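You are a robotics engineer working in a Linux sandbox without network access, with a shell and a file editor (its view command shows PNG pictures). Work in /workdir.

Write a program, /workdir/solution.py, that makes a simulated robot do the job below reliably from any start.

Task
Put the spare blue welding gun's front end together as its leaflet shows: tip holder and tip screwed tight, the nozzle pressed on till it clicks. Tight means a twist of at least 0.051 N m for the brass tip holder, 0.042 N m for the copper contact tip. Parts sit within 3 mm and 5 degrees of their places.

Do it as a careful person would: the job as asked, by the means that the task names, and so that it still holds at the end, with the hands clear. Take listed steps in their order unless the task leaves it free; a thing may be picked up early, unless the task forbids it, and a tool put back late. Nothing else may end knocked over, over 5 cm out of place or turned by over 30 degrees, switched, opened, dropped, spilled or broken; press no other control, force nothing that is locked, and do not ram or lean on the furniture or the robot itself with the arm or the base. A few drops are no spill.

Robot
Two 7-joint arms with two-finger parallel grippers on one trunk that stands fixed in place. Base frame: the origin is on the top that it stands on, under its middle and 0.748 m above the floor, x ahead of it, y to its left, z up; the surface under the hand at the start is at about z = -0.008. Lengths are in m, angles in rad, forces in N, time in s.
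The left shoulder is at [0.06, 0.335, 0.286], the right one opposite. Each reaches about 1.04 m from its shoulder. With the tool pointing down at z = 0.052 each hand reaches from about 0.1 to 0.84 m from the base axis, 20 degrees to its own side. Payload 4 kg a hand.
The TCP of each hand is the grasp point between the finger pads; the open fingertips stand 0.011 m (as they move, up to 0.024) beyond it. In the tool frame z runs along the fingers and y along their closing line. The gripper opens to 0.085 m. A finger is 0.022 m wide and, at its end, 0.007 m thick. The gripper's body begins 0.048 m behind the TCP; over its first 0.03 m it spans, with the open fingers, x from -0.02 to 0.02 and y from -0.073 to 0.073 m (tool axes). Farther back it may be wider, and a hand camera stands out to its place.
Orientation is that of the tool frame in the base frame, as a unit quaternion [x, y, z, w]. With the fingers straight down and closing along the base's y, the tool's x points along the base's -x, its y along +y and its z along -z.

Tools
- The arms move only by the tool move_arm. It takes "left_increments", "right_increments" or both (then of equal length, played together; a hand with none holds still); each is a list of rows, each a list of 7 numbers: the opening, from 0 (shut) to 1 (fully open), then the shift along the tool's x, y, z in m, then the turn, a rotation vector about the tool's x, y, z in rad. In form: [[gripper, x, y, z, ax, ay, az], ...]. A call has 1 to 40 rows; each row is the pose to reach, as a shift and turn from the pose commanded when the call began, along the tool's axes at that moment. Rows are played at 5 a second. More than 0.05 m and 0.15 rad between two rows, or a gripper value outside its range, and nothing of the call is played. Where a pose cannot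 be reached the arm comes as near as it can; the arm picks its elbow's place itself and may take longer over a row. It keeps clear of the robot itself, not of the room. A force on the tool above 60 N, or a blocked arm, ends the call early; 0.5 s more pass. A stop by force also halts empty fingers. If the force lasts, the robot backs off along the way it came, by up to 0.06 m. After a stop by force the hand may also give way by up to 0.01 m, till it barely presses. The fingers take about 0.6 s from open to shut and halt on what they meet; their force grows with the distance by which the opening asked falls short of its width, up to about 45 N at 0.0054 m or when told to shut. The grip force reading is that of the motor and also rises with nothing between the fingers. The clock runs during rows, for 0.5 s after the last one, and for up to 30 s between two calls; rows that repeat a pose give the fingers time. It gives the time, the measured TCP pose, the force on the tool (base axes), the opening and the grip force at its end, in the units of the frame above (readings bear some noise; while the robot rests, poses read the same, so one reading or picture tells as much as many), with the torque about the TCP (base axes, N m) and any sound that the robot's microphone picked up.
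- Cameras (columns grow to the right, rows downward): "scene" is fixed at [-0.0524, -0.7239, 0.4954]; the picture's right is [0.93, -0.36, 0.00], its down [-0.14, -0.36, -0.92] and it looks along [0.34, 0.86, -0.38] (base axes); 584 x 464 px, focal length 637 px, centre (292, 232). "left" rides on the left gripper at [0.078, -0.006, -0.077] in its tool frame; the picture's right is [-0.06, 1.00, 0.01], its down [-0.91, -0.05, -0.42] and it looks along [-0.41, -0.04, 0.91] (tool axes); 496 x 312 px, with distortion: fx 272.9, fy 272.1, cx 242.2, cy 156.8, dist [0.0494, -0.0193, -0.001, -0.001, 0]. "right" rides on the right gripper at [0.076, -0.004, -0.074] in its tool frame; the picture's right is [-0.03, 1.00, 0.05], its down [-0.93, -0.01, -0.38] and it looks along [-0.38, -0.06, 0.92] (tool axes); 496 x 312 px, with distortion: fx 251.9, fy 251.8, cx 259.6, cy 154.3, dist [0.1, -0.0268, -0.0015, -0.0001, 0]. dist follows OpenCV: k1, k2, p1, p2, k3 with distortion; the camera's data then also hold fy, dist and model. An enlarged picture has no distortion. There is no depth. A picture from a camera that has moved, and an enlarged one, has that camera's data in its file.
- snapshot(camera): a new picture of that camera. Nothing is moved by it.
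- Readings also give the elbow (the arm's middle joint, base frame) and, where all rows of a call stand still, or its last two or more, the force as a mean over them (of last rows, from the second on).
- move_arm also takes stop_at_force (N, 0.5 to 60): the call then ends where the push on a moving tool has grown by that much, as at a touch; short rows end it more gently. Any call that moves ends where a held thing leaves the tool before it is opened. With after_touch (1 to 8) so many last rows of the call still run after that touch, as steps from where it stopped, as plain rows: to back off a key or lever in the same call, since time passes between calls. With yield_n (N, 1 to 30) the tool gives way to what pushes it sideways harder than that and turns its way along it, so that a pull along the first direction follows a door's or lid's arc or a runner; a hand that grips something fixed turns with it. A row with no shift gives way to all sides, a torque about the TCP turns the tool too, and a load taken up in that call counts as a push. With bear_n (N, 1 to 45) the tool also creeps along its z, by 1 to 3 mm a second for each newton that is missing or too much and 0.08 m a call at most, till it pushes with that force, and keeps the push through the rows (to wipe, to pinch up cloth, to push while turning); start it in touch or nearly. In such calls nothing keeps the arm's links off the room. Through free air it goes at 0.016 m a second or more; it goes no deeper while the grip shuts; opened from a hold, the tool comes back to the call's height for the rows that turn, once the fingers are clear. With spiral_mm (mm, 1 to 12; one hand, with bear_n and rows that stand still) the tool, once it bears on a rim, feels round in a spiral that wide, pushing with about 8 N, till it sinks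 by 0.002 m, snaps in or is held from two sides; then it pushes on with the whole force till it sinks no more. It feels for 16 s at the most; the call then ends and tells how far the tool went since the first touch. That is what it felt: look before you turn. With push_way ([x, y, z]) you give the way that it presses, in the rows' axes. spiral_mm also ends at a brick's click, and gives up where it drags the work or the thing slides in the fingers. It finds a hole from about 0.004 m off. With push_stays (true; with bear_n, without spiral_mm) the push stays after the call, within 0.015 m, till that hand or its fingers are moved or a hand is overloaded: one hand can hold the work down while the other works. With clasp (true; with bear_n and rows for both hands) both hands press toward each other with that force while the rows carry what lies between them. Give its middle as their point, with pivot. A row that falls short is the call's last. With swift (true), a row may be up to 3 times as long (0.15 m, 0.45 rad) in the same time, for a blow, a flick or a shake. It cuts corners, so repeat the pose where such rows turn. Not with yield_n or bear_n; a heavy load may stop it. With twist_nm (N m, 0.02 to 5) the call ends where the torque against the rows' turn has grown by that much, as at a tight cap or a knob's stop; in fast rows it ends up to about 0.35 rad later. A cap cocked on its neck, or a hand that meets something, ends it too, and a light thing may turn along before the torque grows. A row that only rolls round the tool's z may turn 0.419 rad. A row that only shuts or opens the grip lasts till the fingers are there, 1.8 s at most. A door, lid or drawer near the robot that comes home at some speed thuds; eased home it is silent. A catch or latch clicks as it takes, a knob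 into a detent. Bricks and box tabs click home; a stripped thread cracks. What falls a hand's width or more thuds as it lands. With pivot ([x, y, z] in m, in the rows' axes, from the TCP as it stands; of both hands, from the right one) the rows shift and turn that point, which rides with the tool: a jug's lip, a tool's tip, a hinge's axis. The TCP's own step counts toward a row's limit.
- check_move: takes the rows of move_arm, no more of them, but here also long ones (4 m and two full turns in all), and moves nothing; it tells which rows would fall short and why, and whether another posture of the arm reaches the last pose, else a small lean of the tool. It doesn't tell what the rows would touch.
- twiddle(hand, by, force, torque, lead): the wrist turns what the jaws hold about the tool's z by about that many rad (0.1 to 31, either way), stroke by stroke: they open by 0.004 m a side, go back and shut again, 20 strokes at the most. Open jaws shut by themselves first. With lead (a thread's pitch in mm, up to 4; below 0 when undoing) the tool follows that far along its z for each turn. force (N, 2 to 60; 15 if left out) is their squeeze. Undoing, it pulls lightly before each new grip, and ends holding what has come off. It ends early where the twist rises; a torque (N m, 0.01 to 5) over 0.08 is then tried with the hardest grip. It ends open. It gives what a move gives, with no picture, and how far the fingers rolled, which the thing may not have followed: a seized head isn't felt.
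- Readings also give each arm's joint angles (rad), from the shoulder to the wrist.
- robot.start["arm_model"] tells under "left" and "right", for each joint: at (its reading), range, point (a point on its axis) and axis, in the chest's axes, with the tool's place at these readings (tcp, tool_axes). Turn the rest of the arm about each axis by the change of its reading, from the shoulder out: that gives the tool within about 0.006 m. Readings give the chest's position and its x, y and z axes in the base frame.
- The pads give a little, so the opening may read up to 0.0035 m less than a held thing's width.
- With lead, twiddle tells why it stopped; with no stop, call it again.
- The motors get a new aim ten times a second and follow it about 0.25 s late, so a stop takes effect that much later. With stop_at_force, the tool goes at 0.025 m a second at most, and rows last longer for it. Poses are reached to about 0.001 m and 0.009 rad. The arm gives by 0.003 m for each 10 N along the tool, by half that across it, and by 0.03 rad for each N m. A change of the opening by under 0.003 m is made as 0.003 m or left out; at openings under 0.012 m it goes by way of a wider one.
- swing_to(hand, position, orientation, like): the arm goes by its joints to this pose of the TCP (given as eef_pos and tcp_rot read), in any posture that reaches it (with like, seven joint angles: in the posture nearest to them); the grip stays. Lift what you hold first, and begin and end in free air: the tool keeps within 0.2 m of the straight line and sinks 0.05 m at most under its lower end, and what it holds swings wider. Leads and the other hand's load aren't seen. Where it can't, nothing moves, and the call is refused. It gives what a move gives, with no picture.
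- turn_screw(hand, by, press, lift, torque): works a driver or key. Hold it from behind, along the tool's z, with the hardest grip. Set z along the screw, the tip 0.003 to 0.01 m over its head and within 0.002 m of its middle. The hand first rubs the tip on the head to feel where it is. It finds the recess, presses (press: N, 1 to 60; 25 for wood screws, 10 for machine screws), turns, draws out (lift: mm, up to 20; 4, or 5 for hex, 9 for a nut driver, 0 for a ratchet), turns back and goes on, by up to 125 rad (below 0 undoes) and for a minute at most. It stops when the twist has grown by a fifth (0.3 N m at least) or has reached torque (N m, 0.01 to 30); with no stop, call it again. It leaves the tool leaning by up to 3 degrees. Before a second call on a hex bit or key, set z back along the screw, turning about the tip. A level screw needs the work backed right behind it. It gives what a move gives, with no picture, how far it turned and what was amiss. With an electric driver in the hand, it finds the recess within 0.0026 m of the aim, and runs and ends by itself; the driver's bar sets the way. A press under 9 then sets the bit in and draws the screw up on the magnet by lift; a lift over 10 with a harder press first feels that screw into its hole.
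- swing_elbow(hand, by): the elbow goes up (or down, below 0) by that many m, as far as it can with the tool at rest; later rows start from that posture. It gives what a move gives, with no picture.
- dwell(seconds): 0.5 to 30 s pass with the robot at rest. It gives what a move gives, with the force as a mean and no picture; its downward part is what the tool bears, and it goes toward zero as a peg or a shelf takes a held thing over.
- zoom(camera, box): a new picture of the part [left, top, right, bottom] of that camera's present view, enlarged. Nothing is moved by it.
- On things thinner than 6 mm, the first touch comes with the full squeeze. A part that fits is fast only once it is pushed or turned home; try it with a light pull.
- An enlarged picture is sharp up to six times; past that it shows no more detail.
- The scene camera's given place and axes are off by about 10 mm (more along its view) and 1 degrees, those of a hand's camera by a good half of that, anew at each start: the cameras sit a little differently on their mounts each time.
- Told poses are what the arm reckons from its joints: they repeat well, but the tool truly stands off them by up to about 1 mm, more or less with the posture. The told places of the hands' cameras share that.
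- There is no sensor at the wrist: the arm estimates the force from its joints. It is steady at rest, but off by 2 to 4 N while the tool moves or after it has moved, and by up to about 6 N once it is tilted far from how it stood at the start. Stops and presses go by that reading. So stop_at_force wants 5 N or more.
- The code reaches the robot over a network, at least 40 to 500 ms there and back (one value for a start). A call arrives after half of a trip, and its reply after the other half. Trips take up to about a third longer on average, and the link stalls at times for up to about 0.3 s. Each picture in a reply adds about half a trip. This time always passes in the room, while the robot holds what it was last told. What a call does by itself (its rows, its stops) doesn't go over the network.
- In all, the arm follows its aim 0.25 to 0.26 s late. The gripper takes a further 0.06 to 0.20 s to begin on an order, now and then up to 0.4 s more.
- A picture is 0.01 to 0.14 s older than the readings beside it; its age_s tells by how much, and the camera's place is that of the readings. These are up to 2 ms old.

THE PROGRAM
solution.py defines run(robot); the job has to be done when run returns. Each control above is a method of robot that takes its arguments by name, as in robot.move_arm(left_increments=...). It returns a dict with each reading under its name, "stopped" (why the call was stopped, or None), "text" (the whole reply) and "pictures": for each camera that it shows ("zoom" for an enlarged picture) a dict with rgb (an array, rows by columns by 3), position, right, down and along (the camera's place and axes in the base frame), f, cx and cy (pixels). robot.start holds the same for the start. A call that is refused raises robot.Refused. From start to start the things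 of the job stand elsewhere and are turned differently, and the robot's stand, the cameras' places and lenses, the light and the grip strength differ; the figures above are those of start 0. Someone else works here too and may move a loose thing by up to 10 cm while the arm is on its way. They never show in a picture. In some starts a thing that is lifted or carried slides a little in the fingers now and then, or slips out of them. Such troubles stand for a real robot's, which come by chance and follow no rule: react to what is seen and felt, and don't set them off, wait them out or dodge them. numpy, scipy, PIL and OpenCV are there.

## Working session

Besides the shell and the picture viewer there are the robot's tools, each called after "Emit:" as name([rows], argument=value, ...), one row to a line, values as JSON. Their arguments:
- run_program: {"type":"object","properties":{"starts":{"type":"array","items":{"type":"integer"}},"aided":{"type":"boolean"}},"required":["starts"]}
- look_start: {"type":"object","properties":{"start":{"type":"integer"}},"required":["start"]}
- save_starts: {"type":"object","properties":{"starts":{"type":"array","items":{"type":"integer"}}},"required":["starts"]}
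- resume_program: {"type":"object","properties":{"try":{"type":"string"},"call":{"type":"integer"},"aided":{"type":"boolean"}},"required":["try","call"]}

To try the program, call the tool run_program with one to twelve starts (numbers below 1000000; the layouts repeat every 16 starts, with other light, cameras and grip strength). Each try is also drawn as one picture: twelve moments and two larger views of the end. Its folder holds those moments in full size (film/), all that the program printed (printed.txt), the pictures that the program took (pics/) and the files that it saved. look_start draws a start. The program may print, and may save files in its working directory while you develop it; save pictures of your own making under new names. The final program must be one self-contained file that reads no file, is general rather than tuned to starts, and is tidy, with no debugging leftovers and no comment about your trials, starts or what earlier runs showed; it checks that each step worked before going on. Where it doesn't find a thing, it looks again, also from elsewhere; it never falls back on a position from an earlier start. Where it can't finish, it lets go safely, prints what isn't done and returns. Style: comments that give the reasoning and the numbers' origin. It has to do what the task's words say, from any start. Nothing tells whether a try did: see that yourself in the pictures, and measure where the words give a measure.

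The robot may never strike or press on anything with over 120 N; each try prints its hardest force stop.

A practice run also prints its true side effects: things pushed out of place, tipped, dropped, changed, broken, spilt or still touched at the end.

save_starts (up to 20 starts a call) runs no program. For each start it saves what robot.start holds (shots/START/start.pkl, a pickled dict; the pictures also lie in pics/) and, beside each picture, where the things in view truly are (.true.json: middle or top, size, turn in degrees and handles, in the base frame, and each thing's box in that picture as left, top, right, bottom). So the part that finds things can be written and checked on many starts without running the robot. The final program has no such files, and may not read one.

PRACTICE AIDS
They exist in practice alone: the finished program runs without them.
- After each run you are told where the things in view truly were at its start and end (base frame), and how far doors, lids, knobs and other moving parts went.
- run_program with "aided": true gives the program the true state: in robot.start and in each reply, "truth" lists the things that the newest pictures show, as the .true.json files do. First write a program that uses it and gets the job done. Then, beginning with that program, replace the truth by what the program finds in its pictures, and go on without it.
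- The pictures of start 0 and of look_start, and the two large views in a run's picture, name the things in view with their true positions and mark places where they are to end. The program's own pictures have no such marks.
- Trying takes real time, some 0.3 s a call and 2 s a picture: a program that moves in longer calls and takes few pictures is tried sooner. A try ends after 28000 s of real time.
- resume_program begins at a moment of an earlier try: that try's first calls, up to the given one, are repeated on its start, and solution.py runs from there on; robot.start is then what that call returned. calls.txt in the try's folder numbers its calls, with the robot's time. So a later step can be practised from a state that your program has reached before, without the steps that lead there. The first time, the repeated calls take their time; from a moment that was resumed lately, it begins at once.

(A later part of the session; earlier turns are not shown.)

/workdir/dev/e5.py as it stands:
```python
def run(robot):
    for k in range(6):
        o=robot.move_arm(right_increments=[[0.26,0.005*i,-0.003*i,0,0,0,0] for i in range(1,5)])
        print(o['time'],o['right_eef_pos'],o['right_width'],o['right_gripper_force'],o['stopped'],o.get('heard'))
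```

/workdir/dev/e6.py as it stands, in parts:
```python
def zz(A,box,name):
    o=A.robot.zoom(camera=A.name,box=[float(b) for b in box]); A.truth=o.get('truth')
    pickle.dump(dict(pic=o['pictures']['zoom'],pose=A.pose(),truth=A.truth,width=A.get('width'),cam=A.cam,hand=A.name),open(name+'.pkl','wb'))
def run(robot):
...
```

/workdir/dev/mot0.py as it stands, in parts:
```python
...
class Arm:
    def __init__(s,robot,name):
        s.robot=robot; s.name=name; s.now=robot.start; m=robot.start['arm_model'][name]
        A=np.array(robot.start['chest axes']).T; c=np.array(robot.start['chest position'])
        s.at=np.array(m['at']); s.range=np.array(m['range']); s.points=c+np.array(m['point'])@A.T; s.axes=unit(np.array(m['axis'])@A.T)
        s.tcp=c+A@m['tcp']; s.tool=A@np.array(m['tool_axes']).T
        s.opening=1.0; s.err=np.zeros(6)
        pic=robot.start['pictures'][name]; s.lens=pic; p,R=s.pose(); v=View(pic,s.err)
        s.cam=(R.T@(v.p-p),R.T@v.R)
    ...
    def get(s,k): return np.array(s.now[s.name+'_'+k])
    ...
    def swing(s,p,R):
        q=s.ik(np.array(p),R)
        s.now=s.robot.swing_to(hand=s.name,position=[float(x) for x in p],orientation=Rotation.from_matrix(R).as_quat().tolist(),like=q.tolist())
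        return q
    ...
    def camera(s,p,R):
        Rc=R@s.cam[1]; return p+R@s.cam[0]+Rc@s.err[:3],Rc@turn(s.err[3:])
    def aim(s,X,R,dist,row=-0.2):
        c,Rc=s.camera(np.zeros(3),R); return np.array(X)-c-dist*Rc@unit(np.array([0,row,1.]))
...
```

View /workdir/tmp/a.png

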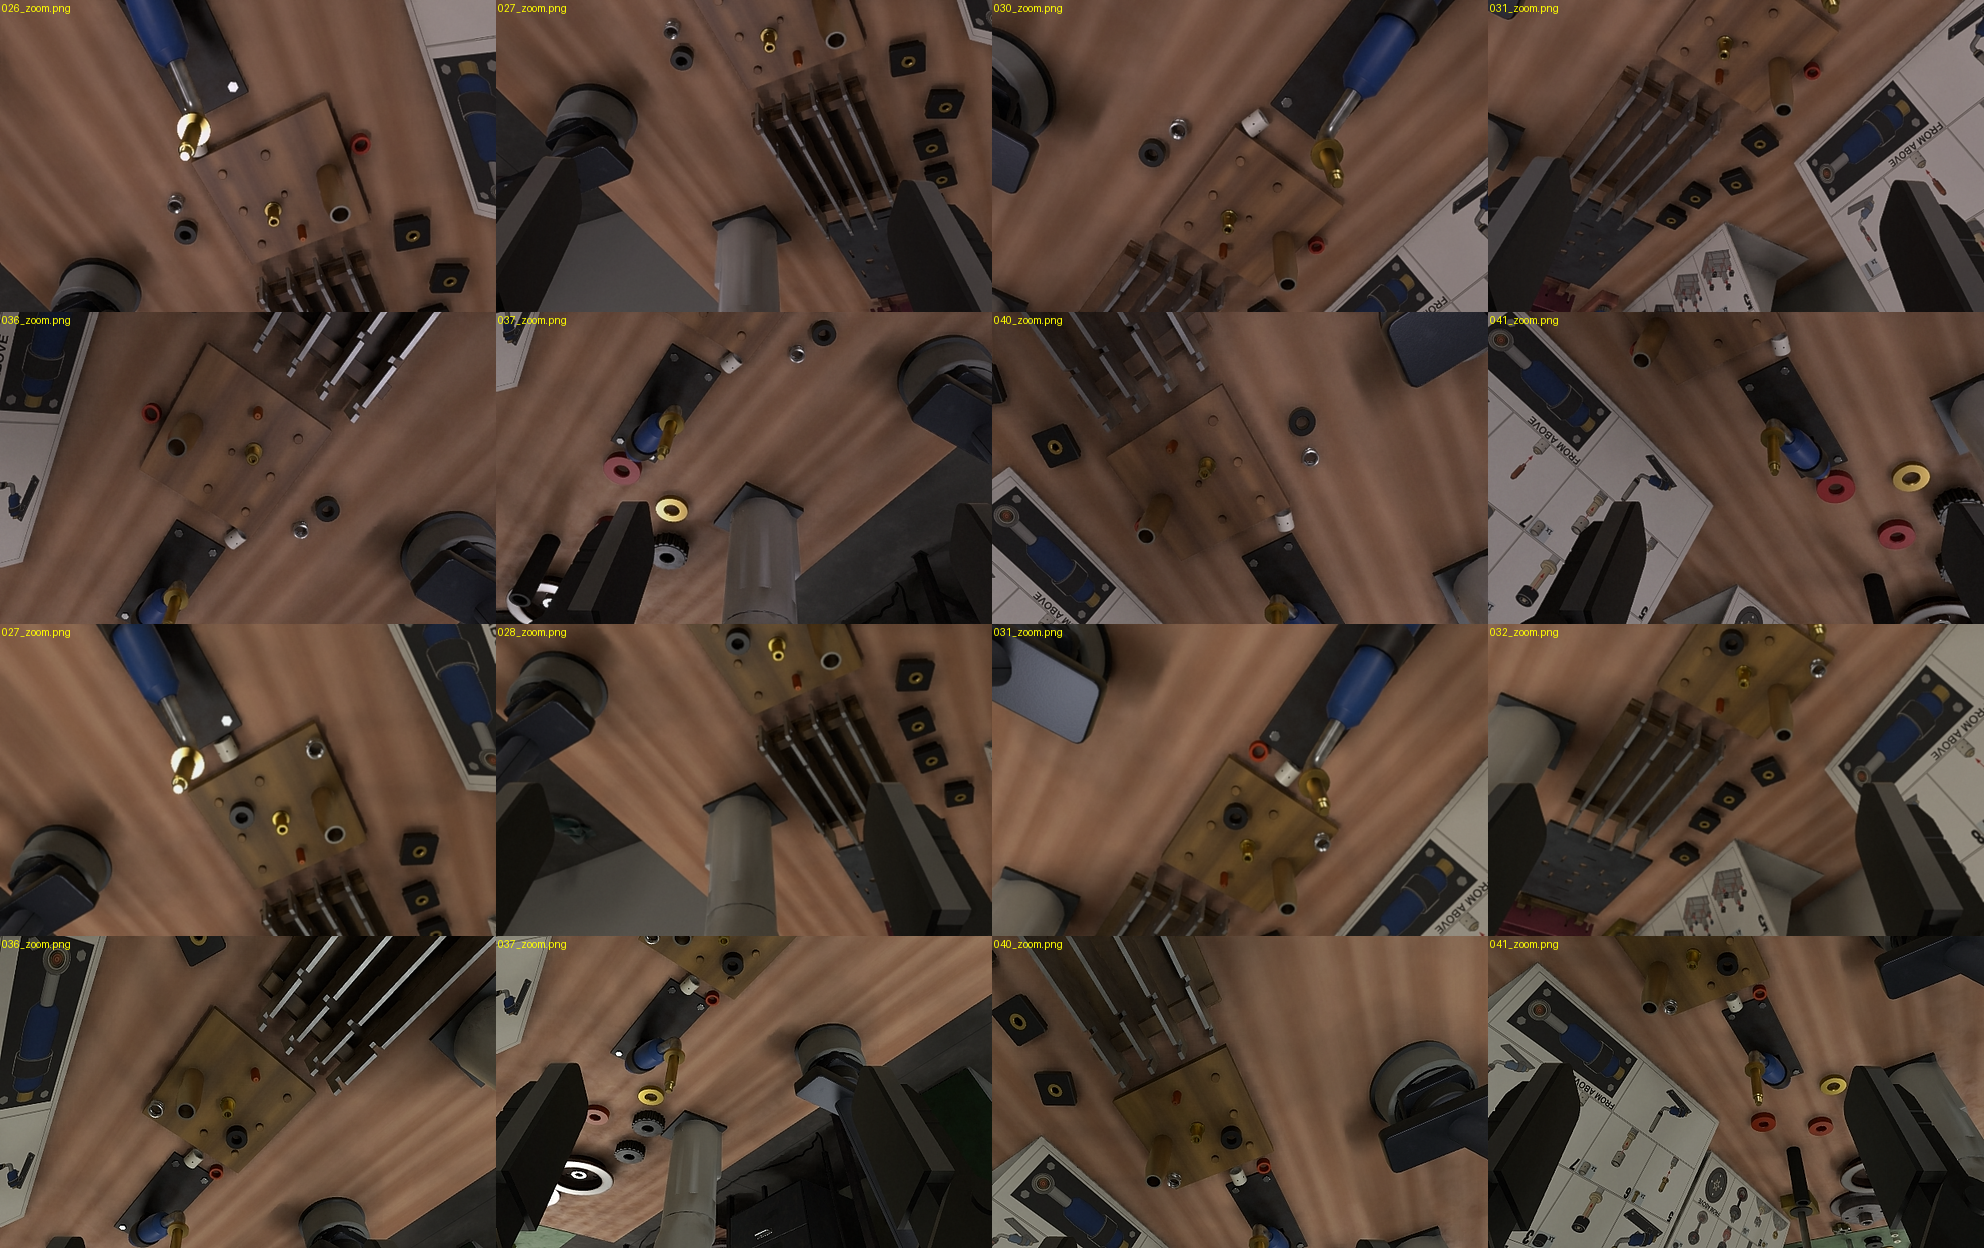

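```bash
cd /workdir && mkdir -p src && cat > src/p1_base.py <<'E'
"""Assemble the front end of the spare welding gun."""
import re
from dataclasses import dataclass, replace
from functools import cached_property
from itertools import product

import cv2
import numpy as np
from scipy import ndimage
from scipy.spatial.transform import Rotation

MM = 1e-3
UP = np.array([0.0, 0.0, 1.0])


class Trouble(Exception):
    """A step did not work out; the text says what was seen or felt."""


# ---------------------------------------------------------------- geometry

def unit(v):
    return v / np.maximum(np.linalg.norm(v, axis=-1, keepdims=True), 1e-12)


def turn(vector):
    return Rotation.from_rotvec(vector).as_matrix()


def turn_vector(matrix):
    return Rotation.from_matrix(matrix).as_rotvec()


def heading(angle):
    """Level unit vector(s) at this azimuth."""
    angle = np.asarray(angle, float)
    return np.stack([np.cos(angle), np.sin(angle), 0 * angle], -1)


def azimuth_of(v):
    return np.arctan2(v[1], v[0])


def angle_between(a, b):
    return np.arccos(np.clip(unit(a) @ unit(b), -1, 1))


def frame_round(axis):
    """Some right-handed frame whose z is the axis."""
    x = unit(np.cross([0, 1.0, 0] if abs(axis[2]) > 0.9 else UP, axis))
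    return np.c_[x, np.cross(axis, x), axis]


def tool_frame(azimuth, lean=0.0):
    """Fingers down, the camera's side toward azimuth; lean > 0 lifts that side."""
    return turn(UP * azimuth) @ turn([0, -lean, 0]) @ np.diag([1.0, -1.0, -1.0])


def grid(*ranges):
    """All combinations of the given values, one per row."""
    return np.stack(np.meshgrid(*ranges, indexing='ij'), -1).reshape(-1, len(ranges)).astype(float)


def span(reach, step):
    """Values from -reach to reach that include zero."""
    count = int(round(reach / step))
    return np.arange(-count, count + 1) * step


def sample(image, uv):
    """Bilinear look-up at any array of pixel places; zero outside the image."""
    flat = np.nan_to_num(np.asarray(uv, np.float32).reshape(-1, 2), nan=-9.0)
    rows = np.vstack([flat, np.zeros((-len(flat) % 1024 or 1024, 2), np.float32)])
    values = cv2.remap(image, rows.reshape(-1, 1024, 2), None, cv2.INTER_LINEAR)
    return values.reshape(-1, *image.shape[2:])[:len(flat)].reshape(*np.shape(uv)[:-1], *image.shape[2:])


@dataclass(frozen=True)
class Pose:
    """Where a turned part is: the middle of its lower end, and its axis from there."""
    foot: np.ndarray
    axis: np.ndarray

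    def at(self, height):
        return self.foot + self.axis * height

    def seen_from(self, position, rotation):
        return Pose((self.foot - position) @ rotation, self.axis @ rotation)

    def carried_by(self, position, rotation):
        return Pose(position + rotation @ self.foot, rotation @ self.axis)


class Solid:
    """A turned body, given by (radius, height) corners of its outside and of its bore."""

    def __init__(self, outer, bore=(), scale=MM):
        self.outer = np.array(outer, float) * scale
        self.bore = np.array(bore, float).reshape(-1, 2) * scale
        self.radius = self.outer[:, 0].max()
        self.height = self.outer[-1, 1]

    def scaled(self, factor):
        return Solid(self.outer, self.bore, factor)

    def radius_at(self, height):
        return np.interp(height, self.outer[:, 1], self.outer[:, 0], left=0, right=0)

    def _hides(self, points, eye):
        steps = np.r_[np.arange(0.3, 4, 0.3), np.arange(4, 60, 1.5)] * MM
        ray = points[:, None] + steps[None, :, None] * unit(eye - points)[:, None]
        r, z, skin = np.hypot(ray[..., 0], ray[..., 1]), ray[..., 2], 0.03 * MM
        inside = (r < self.radius_at(z) - skin) & (z > self.outer[0, 1] + skin) & (z < self.height - skin)
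        if len(self.bore):
            inside &= r > np.interp(z, self.bore[:, 1], self.bore[:, 0], left=0, right=0) + skin
        return inside.any(1)

    def outline(self, eye, step=0.6 * MM):
        """Points and tangents of the rims and flanks that an eye sees, all in the body's frame."""
        points, tangents = [], []
        for r, z in np.vstack([self.outer, self.bore]):
            out = heading(np.linspace(0, 2 * np.pi, int(2 * np.pi * r / step) + 1, endpoint=False))
            points.append(out * r + UP * z)
            tangents.append(np.cross(UP, out))
        for (r0, z0), (r1, z1) in zip(self.outer, self.outer[1:]):
            slope = (r1 - r0) / max(z1 - z0, 1e-9)
            graze = (r0 + slope * (eye[2] - z0)) / max(np.hypot(*eye[:2]), 1e-9)
            if z1 - z0 > 1.6 * MM and abs(graze) < 1:
                rise = np.arange(step / 2, z1 - z0, step)[:, None]
                for out in heading(azimuth_of(eye) + np.array([-1, 1]) * np.arccos(graze)):
                    points.append(out * (r0 + slope * rise) + UP * (z0 + rise))
                    tangents.append(np.tile(out * slope + UP, (len(rise), 1)))
        points, tangents = np.vstack(points), np.vstack(tangents)
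        shown = ~self._hides(points, eye)
        return points[shown], tangents[shown]

    def placed_outline(self, pose, eye):
        frame = frame_round(pose.axis)
        points, tangents = self.outline((eye - pose.foot) @ frame)
        return pose.foot + points @ frame.T, tangents @ frame.T

    @cached_property
    def templates(self):
        """64 outline points and tangents for eyes over +x, every 5 degrees from the axis."""
        table = []
        for angle in np.radians(np.arange(2.5, 180, 5)):
            eye = UP * self.height / 2 + 0.3 * np.array([np.sin(angle), 0, np.cos(angle)])
            points, tangents = self.outline(eye)
            picked = np.linspace(0, len(points) - 1, 64).astype(int)
            table.append((points[picked], tangents[picked]))
        return np.array(table, np.float32)


# ---------------------------------------------------------------- pictures

class View:
    """An undistorted picture with its camera's pose."""

    def __init__(self, picture, position, rotation):
        self.rgb = picture['rgb']
        self.f, self.centre = picture['f'], np.array([picture['cx'], picture['cy']])
        self.size = np.array(self.rgb.shape[1::-1])
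        self.position, self.rotation = position, rotation
        self._fields = {}

    @cached_property
    def slopes(self):
        """Gradients of brightness and two colour differences, in units of the picture's grain."""
        mix = np.array([[1 / 3, 1 / 3, 1 / 3], [1, -1, 0], [0.5, 0.5, -1]], np.float32)
        image = cv2.GaussianBlur(self.rgb.astype(np.float32) @ mix.T, (0, 0), 1.0)
        gx, gy = cv2.Sobel(image, -1, 1, 0) / 8, cv2.Sobel(image, -1, 0, 1) / 8
        fine = gx - cv2.GaussianBlur(gx, (0, 0), 3.0)
        grain = np.maximum(1.48 * np.median(np.abs(fine), axis=(0, 1)), [0.35, 0.2, 0.2]).astype(np.float32)
        return gx / grain, gy / grain

    def edge_field(self, blur):
        """Edge direction as a doubled angle; its length nears 1 on any edge well over the grain."""
        blur = max(0.5, round(2 * blur) / 2)
        if blur not in self._fields:
            gx, gy = self.slopes
            xx, yy, xy = (cv2.GaussianBlur((a * b).sum(2), (0, 0), 0.6) for a, b in ((gx, gx), (gy, gy), (gx, gy)))
            # Dividing by the strongest edge nearby keeps the ridge of a glaring edge as thin as any other.
            level = cv2.dilate(xx + yy, np.ones((5, 5), np.uint8)) + 30
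            field = cv2.GaussianBlur(np.dstack([xx - yy, 2 * xy]) / level[..., None], (0, 0), blur)
            self._fields[blur] = field * np.float32(np.hypot(1.1, blur) / 1.1)
        return self._fields[blur]

    def project(self, points):
        seen = (points - self.position) @ self.rotation
        return self.centre + self.f * seen[..., :2] / np.maximum(seen[..., 2:], 1e-3)

    def shows(self, points, margin=0.0):
        uv = self.project(points)
        return ((uv > margin) & (uv < self.size - 1 - margin)).all(-1)

    def rays(self, uv):
        uv = np.asarray(uv, float)
        return np.concatenate([(uv - self.centre) / self.f, np.ones_like(uv[..., :1])], -1) @ self.rotation.T

    def on_level(self, uv, z):
        """Where the rays of these pixels meet the level plane at z."""
        rays = self.rays(uv)
        return self.position + rays * ((z - self.position[2]) / np.minimum(rays[..., 2], -1e-3))[..., None]

    def pixels_per_metre(self, point):
        return self.f / max((point - self.position) @ self.rotation[:, 2], 0.02)

    def normals(self, points, tangents):
        along = unit(self.project(points + 1e-4 * tangents) - self.project(points))
        return np.stack([-along[..., 1], along[..., 0]], -1)

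    def agreement(self, uv, normals, blur):
        """For each pixel place: about 1 on an edge with that normal, 0 on none, -1 on one across it."""
        field = sample(self.edge_field(blur), uv)
        nx, ny = normals[..., 0], normals[..., 1]
        return np.clip(field[..., 0] * (nx * nx - ny * ny) + field[..., 1] * 2 * nx * ny, -1, 1)

    def nearest_edges(self, uv, normals, reach):
        """Distance along each normal to the likeliest edge within about reach pixels, and its weight."""
        steps = np.arange(-np.ceil(reach) - 1, np.ceil(reach) + 1.1, 0.5)
        places = uv[:, None] + steps[None, :, None] * normals[:, None]
        gx, gy = (sample(slope, places) for slope in self.slopes)
        nx, ny = normals[:, None, :1], normals[:, None, 1:]
        across = np.linalg.norm(gx * nx + gy * ny, axis=2)
        along = np.linalg.norm(gy * nx - gx * ny, axis=2)
        middle = across[:, 2:-2]
        peak = (middle >= across[:, 1:-3]) & (middle > across[:, 3:-1])
        peak &= (middle > 4) & (middle > 1.5 * along[:, 2:-2])
        merit = peak * np.sqrt(middle) * np.exp(-(steps[2:-2] / reach) ** 2)
        row, best = np.arange(len(uv)), merit.argmax(1) + 2
        before, top, after = (across[row, best + k] for k in (-2, 0, 2))
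        offset = steps[best] + np.clip(0.5 * (after - before) / np.maximum(2 * top - before - after, 1e-6), -0.5, 0.5)
        return offset, peak.any(1) * np.minimum(top / 15, 1)


def outline_scores(solid, view, feet, axes, slack):
    """How well the picture's edges follow the solid at many poses at once (0 to 1); slack is in m."""
    axes = np.broadcast_to(axes, feet.shape)
    toward = unit(view.position - feet - axes * solid.height / 2)
    side = unit(np.cross(axes, toward))
    frames = (np.stack([np.cross(side, axes), side, axes], 1) @ view.rotation).astype(np.float32)
    origins = ((feet - view.position) @ view.rotation).astype(np.float32)
    bins = np.minimum(np.degrees(np.arccos(np.clip((toward * axes).sum(1), -1, 1))) // 5, 35).astype(int)
    blur = slack * view.pixels_per_metre(feet.mean(0))
    scores = []
    for k in range(0, len(feet), 2000):
        batch = slice(k, k + 2000)
        points = solid.templates[bins[batch], 0] @ frames[batch] + origins[batch, None]
        tangents = solid.templates[bins[batch], 1] @ frames[batch]
        flat = points[..., :2] / np.maximum(points[..., 2:], 1e-3)
        along = unit(tangents[..., :2] - flat * tangents[..., 2:])
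        normals = np.stack([-along[..., 1], along[..., 0]], -1)
        scores.append(view.agreement(view.centre + view.f * flat, normals, blur).mean(1))
    return np.concatenate(scores)


def fit_edges(outline_of, views, spread, reaches):
    """Robust least squares of a model's outline on the pictures' edges.

    outline_of(x, view) gives the outline's points and tangents for parameters x, and a function that
    moves these points by a small change of x. x starts at zero and is held there as loosely as spread
    says. reaches (m) are the search widths of the rounds. Gives x and the share of the outline that
    lies on edges.
    """
    spread = np.array(spread, float)
    x = np.zeros(len(spread))
    for reach in reaches:
        stiffness, pull, supports = np.eye(len(x)), -x / spread, []
        for view in views:
            points, tangents, moved = outline_of(x, view)
            uv, normals = view.project(points), view.normals(points, tangents)
            pixels = max(reach * view.pixels_per_metre(points.mean(0)), 1.5)
            offset, weight = view.nearest_edges(uv, normals, pixels)
            supports.append(np.mean((weight > 0) & (np.abs(offset) < 0.6 * pixels)))
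            # Neighbouring points err alike, so ten of them count as one measurement good to a pixel.
            weight = 0.1 * weight / (1 + (3 * offset / pixels) ** 2) * 10 / pixels
            rates = np.array([((view.project(moved(step)) - uv) * normals).sum(1) * 1e3
                              for step in np.diag(spread) * 1e-3])
            stiffness += (rates * weight) @ rates.T
            pull += (rates * weight) @ offset
        x = x + np.linalg.solve(stiffness, pull) * spread
    return x, float(np.mean(supports))


FINE = np.array([1.0, 0.7, 0.5, 0.35, 0.25, 0.2, 0.2]) * MM


def fit_solid(solid, views, pose, shift=(3 * MM,) * 3, tilt=(1e-6, 1e-6), size=1e-6, reaches=FINE):
    """Refine a pose on the edges. Gives the pose, the size factor and the share of outline found.

    shift, tilt and size say how free each is; a lying part's first tilt is that about a level axis.
    """
    sideways = frame_round(pose.axis)[:, :2]

    def pose_of(x):
        axis = turn(sideways @ x[3:5]) @ pose.axis
        return Pose(pose.at(solid.height / 2) + x[:3] - axis * solid.height / 2 * (1 + x[5]), axis)

    def outline_of(x, view):
        points, tangents = solid.scaled(1 + x[5]).placed_outline(pose_of(x), view.position)
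        arms = points - pose.at(solid.height / 2) - x[:3]
        return points, tangents, lambda d: points + d[:3] + np.cross(sideways @ d[3:5], arms) + d[5] * arms

    x, support = fit_edges(outline_of, views, [*shift, *tilt, size], reaches)
    return pose_of(x), 1 + x[5], support

E
cat > src/p2_kit.py <<'E'

# ---------------------------------------------------------------- the kit
NECK = Solid([(12.45, -4), (12.45, 0), (5.92, 0), (5.92, 38.5), (4.45, 40), (3.9, 40), (3.9, 47.6), (3, 48.5)])


def ring(outer, bore, height):
    return Solid([(outer - 0.4, 0), (outer, 0.4), (outer, height - 0.4), (outer - 0.4, height)],
                 [(bore + 0.8, 0), (bore, 0.8), (bore, height - 0.8), (bore + 0.8, height)])

SOL = dict(shield=ring(13.4, 6.4, 14), insulator=ring(9.5, 6.4, 12), spring=Solid([(8.85, 0), (8.85, 13.5)], [(6.8, 0), (6.8, 13.5)]),
           holder=Solid([(9.1, 0), (9.5, 0.4), (9.5, 4), (6.3, 4), (6.3, 27), (5.3, 28)], [(4, 0), (4, 9), (3, 10), (3, 28)]),
           diffuser=ring(9.5, 6.8, 20), tip=Solid([(2.2, 0), (3, 0.8), (3, 7), (5, 7), (5, 25.8), (2.8, 31)]),
           nozzle=Solid([(12.5, 0), (12.5, 58.3), (9.3, 81)], [(10, 0), (10, 58), (7.3, 81)]))
E
cat > src/p3_hand.py <<'E'

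# ---------------------------------------------------------------- the hands
FULL_OPENING = 85 * MM


def fingertip(width):
    """How far the fingertips stand beyond the TCP: they swing on 57 mm links, 24 mm out at the most."""
    return 24.2 * MM - 57.2 * MM + np.sqrt((57.2 * MM) ** 2 - (width / 2 - 5.75 * MM) ** 2)


def pad_outline(width):
    """The pads' straight edges that face the hand's camera, in the tool frame.

    The corners (mm from the inner face and from the fingertip) were measured in enlarged pictures:
    the grey flank's four sides, then the rubber's end and its far side.
    """
    edges = [((11, 1.53, -37.54), (11, 1.58, -3.24), 24), ((11, 6.59, -37.54), (11, 6.64, -3.24), 24),
             ((11, 1.58, -3.24), (11, 6.64, -3.24), 12), ((11, 1.53, -37.54), (11, 6.59, -37.54), 12),
             ((11, 0.02, 0), (-10.86, 0.02, 0), 16), ((-10.86, 0.02, -3.24), (-10.86, -0.03, -37.54), 24)]
    points = np.vstack([a + np.linspace(0.12, 0.88, n)[:, None] * np.subtract(b, a) for a, b, n in edges])
    points = points * MM + [0, width / 2, fingertip(width)]
    tangents = np.vstack([np.tile(unit(np.subtract(b, a)), (n, 1)) for a, b, n in edges])
    return np.vstack([points, points * [1, -1, 1]]), np.vstack([tangents, tangents * [1, -1, 1]])


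def told_camera(picture):
    left, _, right = np.linalg.svd(np.c_[picture['right'], picture['down'], picture['along']])
    return np.array(picture['position']), left @ right


class Link:
    """The robot and its latest readings."""

    def __init__(self, robot):
        self.robot, self.readings = robot, robot.start

    def call(self, control, **arguments):
        self.readings = getattr(self.robot, control)(**arguments)
        return self.readings


class Hand:
    """One arm with its gripper and camera."""

    def __init__(self, link, name):
        self.link, self.name = link, name
        start = link.robot.start
        model, chest = start['arm_model'][name], np.array(start['chest axes'])
        self.rest, self.limits = np.array(model['at']), np.array(model['range'])
        self.joint_points = start['chest position'] + np.array(model['point']) @ chest
        self.joint_axes = unit(np.array(model['axis']) @ chest)
        self.rest_pose = (start['chest position'] + np.array(model['tcp']) @ chest,
                          (np.array(model['tool_axes']) @ chest).T)
        self.shoulder = self.joint_points[1]
        self.opening = FULL_OPENING
        self.aim = self.pose
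        self.lens = start['pictures'].get(name) or link.robot.snapshot(camera=name)['pictures'][name]
        position, rotation = self.pose
        eye, axes = told_camera(self.lens)
        self.told_mount = self.mount = ((eye - position) @ rotation, rotation.T @ axes)

    def reading(self, key):
        return np.array(self.link.readings[f'{self.name}_{key}'], float)

    @property
    def pose(self):
        return self.reading('eef_pos'), Rotation.from_quat(self.reading('tcp_rot')).as_matrix()

    @property
    def width(self):
        return float(self.reading('width'))

    # -- kinematics

    def forward(self, joints):
        """The TCP's pose at these joint angles, and each joint's point and axis."""
        rotation, shift, points, axes = np.eye(3), np.zeros(3), [], []
        turns = turn(self.joint_axes * (joints - self.rest)[:, None])
        for point, axis, joint_turn in zip(self.joint_points, self.joint_axes, turns):
            points.append(rotation @ point + shift)
            axes.append(rotation @ axis)
            shift = shift + rotation @ (point - joint_turn @ point)
            rotation = rotation @ joint_turn
        return rotation @ self.rest_pose[0] + shift, rotation @ self.rest_pose[1], np.array(points), np.array(axes)

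    def posture(self, position, rotation, margin=0.08):
        """Joint angles for a pose with the elbow straight up, or None where a joint nears its limit.

        Always taking this posture keeps the elbow off the bench, and makes the arm's own error,
        which changes with the posture, the same when it looks at a place and when it works there.
        """
        wrist = position - 0.31 * rotation[:, 2] - self.shoulder
        joints = np.array([azimuth_of(wrist) * self.joint_axes[0, 2], 0.4, 0, 1.7, 0, 1.0, 0])
        _, now, _, axes = self.forward(joints)
        joints[6] = np.arctan2(np.cross(now[:, 0], rotation[:, 0]) @ axes[6], now[:, 0] @ rotation[:, 0])
        for _ in range(30):
            place, now, points, axes = self.forward(joints)
            error = np.r_[position - place, 0.3 * turn_vector(rotation @ now.T)]
            if np.abs(error).max() < 0.2 * MM:
                joints = (joints + np.pi) % (2 * np.pi) - np.pi
                inside = (joints > self.limits[:, 0] + margin) & (joints < self.limits[:, 1] - margin)
                return joints if inside.all() else None
            rates = np.r_[np.cross(axes, place - points).T, 0.3 * axes.T]
            rates[:, 2] = 0
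            step = rates.T @ np.linalg.solve(rates @ rates.T + 1e-4 * np.eye(6), error)
            joints = joints + step / max(1, 2 * np.abs(step).max())
        return None

    # -- motion

    def rows_to(self, position, rotation, step, hold):
        here, axes = self.aim
        change = np.r_[(position - here) @ axes, turn_vector(axes.T @ rotation)]
        count = int(max(1, np.ceil(np.linalg.norm(change[:3]) / step), np.ceil(np.linalg.norm(change[3:]) / 0.13)))
        grip = float(np.clip(self.opening / FULL_OPENING, 0, 1))
        return [[grip, *(change * min(k / count, 1)).tolist()] for k in range(1, min(count, 40 - hold) + hold + 1)]

    def move(self, position=None, rotation=None, opening=None, step=30 * MM, hold=1, **options):
        """Go in a straight line. Rows count from the commanded pose, so that is what is kept track of."""
        position = self.aim[0] if position is None else np.array(position, float)
        rotation = self.aim[1] if rotation is None else rotation
        if opening is not None:
            self.opening = opening
        step = max(step, np.linalg.norm(position - self.aim[0]) / (39 - hold))
        rows = self.rows_to(position, rotation, step, hold)
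        reply = self.link.call('move_arm', **{f'{self.name}_increments': rows}, **options)
        strayed = np.linalg.norm(self.pose[0] - position) > 5 * MM
        self.aim = self.pose if reply['stopped'] or strayed or 'bear_n' in options else (position, rotation)
        return reply

    def swing(self, position, rotation):
        joints = self.posture(position, rotation, margin=0.0)
        reply = self.link.call('swing_to', hand=self.name, position=[float(v) for v in position], like=joints.tolist(),
                               orientation=Rotation.from_matrix(rotation).as_quat().tolist())
        self.aim = self.pose if reply['stopped'] else (np.array(position, float), rotation)
        return reply

    # -- camera

    def camera_at(self, position, rotation):
        return position + rotation @ self.mount[0], rotation @ self.mount[1]

    def stand_off(self, target, rotation, distance, row=-0.2):
        """The TCP position from which the camera sees target, a little off its axis, away from the fingers."""
        eye, axes = self.camera_at(np.zeros(3), rotation)
        return target - eye - distance * axes @ unit(np.array([0, row, 1.0]))

    def look(self, target, reach):
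        """A picture that shows at least reach (m) all round target, as far as the lens allows."""
        eye, axes = self.camera_at(*self.pose)
        seen, size = (target - eye) @ axes, np.array(self.lens['rgb'].shape[1::-1], float)
        half = size / 2 * np.clip(2 * reach * self.lens['f'] / seen[2] / size[1], 1 / 6, 1)
        middle = np.array([self.lens['cx'], self.lens['cy']]) + self.lens['f'] * seen[:2] / seen[2]
        middle = np.clip(middle, half, size - half)
        box = [*(middle - half).tolist(), *(middle + half).tolist()]
        picture = self.link.robot.zoom(camera=self.name, box=box)['pictures']['zoom']
        eye, axes = told_camera(picture)
        rotation = axes @ self.told_mount[1].T
        view = View(picture, *self.camera_at(eye - rotation @ self.told_mount[0], rotation))
        view.tool, view.width = (eye - rotation @ self.told_mount[0], rotation), self.width
        return view

    def calibrate(self):
        """Find the camera's true seat from its view of the finger pads; gives the share of edges found.

        The told seat is off by a centimetre or two, but the parts have under a millimetre of play.
        """
        views = []
        for width, reach in ((20 * MM, 30 * MM), (50 * MM, 34 * MM), (FULL_OPENING, 50 * MM)):
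            self.move(opening=width, hold=4)
            views.append(self.look(self.pose[0] + self.pose[1] @ [0.005, 0, 0.005], reach))
        self.mount, support = fit_mount(views, self.told_mount)
        return support


def fit_mount(views, told):
    """The camera's pose in the tool frame that lays the pads' outline on these views."""
    eye, axes = told
    for shifts, blur in ((grid(span(24, 1.5), span(24, 1.5), span(48, 3)), 2.5),
                         (grid(span(3, 0.5), span(3, 0.5), span(6, 1)), 1.0)):
        eyes, total = eye + shifts * MM @ axes.T, 0
        for view in views:
            view.position, view.rotation = eye, axes
            points, tangents = (a[::4] for a in pad_outline(view.width))
            uv = view.project(points + (eye - eyes)[:, None])
            total = total + view.agreement(uv, view.normals(points, tangents), blur).mean(1)
        eye = eyes[total.argmax()]
    for view in views:
        view.position = eye

    def outline_of(x, view):
        points, tangents = (a @ turn(x[3:]).T for a in pad_outline(view.width))
        return points + x[:3], tangents, lambda d: points + x[:3] + d[:3] + np.cross(d[3:], points)

    x, support = fit_edges(outline_of, views, [5 * MM] * 3 + [0.03] * 3, FINE)
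    return ((eye - x[:3]) @ turn(x[3:]), turn(x[3:]).T @ axes), support

E
cat > dev/dbg.py <<'E'

# ---- dev only
import pickle, sys
np.set_printoptions(suppress=True,linewidth=170,precision=4)
TRUTH={}; NPIC=[0]
_look=Hand.look
def _look2(self,target,reach):
    v=_look(self,target,reach); NPIC[0]+=1; v.n=NPIC[0]
    pickle.dump(dict(rgb=v.rgb,f=v.f,cx=v.centre[0],cy=v.centre[1],position=v.position,rotation=v.rotation,tool=v.tool,width=v.width,hand=self.name,told=self.told_mount,target=target,truth=dict(TRUTH),who=sys._getframe(1).f_code.co_name),open(f'v{v.n:03d}.pkl','wb'))
    return v
Hand.look=_look2
class Spy:
    def __init__(s,r): s.r=r; s.start=r.start; s.Refused=r.Refused; s.n=0; s.note(r.start); s.log=open('log.txt','w')
    def note(s,o):
        for t in o.get('truth') or []: TRUTH[t['name'].split()[-1]]=t
    def __getattr__(s,k):
        def f(**kw):
            s.n+=1
            o=getattr(s.r,k)(**kw); s.note(o)
            h=kw.get('hand') or kw.get('camera') or ('left' if 'left_increments' in kw else 'right')
            who='<'.join(sys._getframe(i).f_code.co_name for i in range(2,5) if i<len(__import__('inspect').stack(0)))
            x={a:b for a,b in kw.items() if a not in('left_increments','right_increments','hand','camera','like','orientation','position','box')}
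            if 'time' in o: print(s.n,o['time'],k,h,who,x or '',o[h+'_eef_pos'],'F',o[h+'_force'],'w',o[h+'_width'],o[h+'_gripper_force'],(o['stopped'] or '')[:110],o.get('heard') or '',file=s.log,flush=True)
            else: print(s.n,k,h,who,'v%d'%(NPIC[0]+1) if k=='zoom' else o['text'][:150],file=s.log,flush=True)
            return o
        return f
def show(H,tag,p=None):
    o=H.link.readings
    extra={k:v for k,v in o.items() if not k.startswith(('left_','right_','chest','stopped ')) and 'joints allow' not in k and k not in('text','truth','pictures','time') and v is not None}
    print(H.link.robot.n,tag,o['time'],'p',((H.pose[0]-(0 if p is None else p))/MM).round(1),'F',H.reading('force'),'Mz',H.reading('moment')[2],'w',H.width,H.reading('gripper_force'),extra or '')
def tr(word):
    t=TRUTH.get(word)
    if t: print('   truth',word,t['centre'],t['yaw'],t['tilt'],{k:v for k,v in t.items() if k not in('name','centre','yaw','tilt','size','box')})
E
cat > dev/off.py <<'E'
import glob,pickle
for f in sorted(glob.glob('/workdir/src/p*.py')): exec(compile(open(f).read(),f,'exec'))
np.set_printoptions(suppress=True,linewidth=170,precision=4)
def load(f):
    d=pickle.load(open(f,'rb')); v=View(d,d['position'],d['rotation']); v.tool=d['tool']; v.width=d['width']; v.d=d; return v
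def overlay(view,P=None,sc=2,gamma=0.7):
    im=cv2.resize((255*(view.rgb/255.)**gamma).astype('u1'),None,fx=sc,fy=sc,interpolation=cv2.INTER_CUBIC)
    if P is not None:
        for u,v in (view.project(P)+.5)*sc:
            if 0<=u<im.shape[1] and 0<=v<im.shape[0]: im[int(v),int(u)]=(0,255,255)
    return im
def mosaic(ims,cols,name='tmp/a.png'):
    h=max(i.shape[0] for i in ims);w=max(i.shape[1] for i in ims)
    M=np.zeros((h*-(-len(ims)//cols),w*cols,3),'u1')
    for k,i in enumerate(ims): M[k//cols*h:k//cols*h+i.shape[0],k%cols*w:k%cols*w+i.shape[1]]=i
    cv2.imwrite(name,M[...,::-1])
E
cat > tmp/t.py <<'E'
exec(open('dev/off.py').read())
import time
E=pickle.load(open('tmp/errs.pkl','rb'))
for (s,h),e in E.items():
    V=[]
    for w in(85,50,20):
        d=pickle.load(open(f'runs/010_start{s}/pad_{h}_{w}.pkl','rb')); v=View(d['pic'],None,None); v.width=float(d['width']); V.append(v)
    t=time.time(); (p,R),sup=fit_mount(V,d['cam'])
    print(s,h,(np.r_[(p-d['cam'][0])@d['cam'][1],turn_vector(d['cam'][1].T@R)]-e).round(5)*1e3,round(sup,2),round(time.time()-t,1))
E
python3 tmp/t.py
```

```text
0 left [ 0.02  0.02 -0.    0.16 -0.11  0.14] 0.91 0.5
0 right [ 0.02  0.    0.    0.02 -0.19  0.07] 0.89 0.4
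1 left [-0.    0.05 -0.01  0.48  0.02 -0.08] 0.88 0.4
1 right [-0.03  0.06 -0.01  0.53  0.19 -0.16] 0.89 0.4
3 left [ 0.01 -0.   -0.01 -0.01 -0.04 -0.03] 0.94 0.4
3 right [-0.01  0.02 -0.01  0.22  0.08  0.06] 0.88 0.4
4 left [ 0.01  0.03  0.    0.31 -0.07 -0.02] 0.9 0.4
4 right [ 0.02 -0.02  0.01 -0.24 -0.18  0.04] 0.95 0.4
6 left [ 0.23  2.15 -5.07  2.41 -0.2   0.79] 0.46 0.4
6 right [ 0.01 -0.08 -0.02 -0.6  -0.15 -0.02] 0.91 0.4
7 left [-0.01  0.06 -0.02  0.66  0.11 -0.09] 0.85 0.4
7 right [-0.   -0.    0.   -0.04  0.06  0.09] 0.96 0.4
8 left [ 0.02  0.03 -0.    0.31 -0.15  0.1 ] 0.95 0.4
8 right [-0.02  0.03 -0.    0.32  0.11 -0.22] 0.97 0.4
11 left [ 0.02  0.03  0.    0.29 -0.2  -0.01] 0.59 0.4
11 right [-0.    0.02 -0.01  0.25  0.07  0.08] 0.85 0.4
```

```bash
cd /workdir && ls && wc -l src/*.py dev/*.py
```

```text
dev
pics
runs
shots
solution.py
src
start0
tmp
  306 src/p1_base.py
   13 src/p2_kit.py
  197 src/p3_hand.py
   33 dev/dbg.py
   12 dev/e1.py
   43 dev/e2.py
   35 dev/e3.py
   27 dev/e4.py
    4 dev/e5.py
   28 dev/e6.py
   26 dev/lib0.py
   24 dev/lib1.py
   13 dev/mont.py
   60 dev/mot0.py
   16 dev/off.py
   96 dev/vis0.py
  933 total
```

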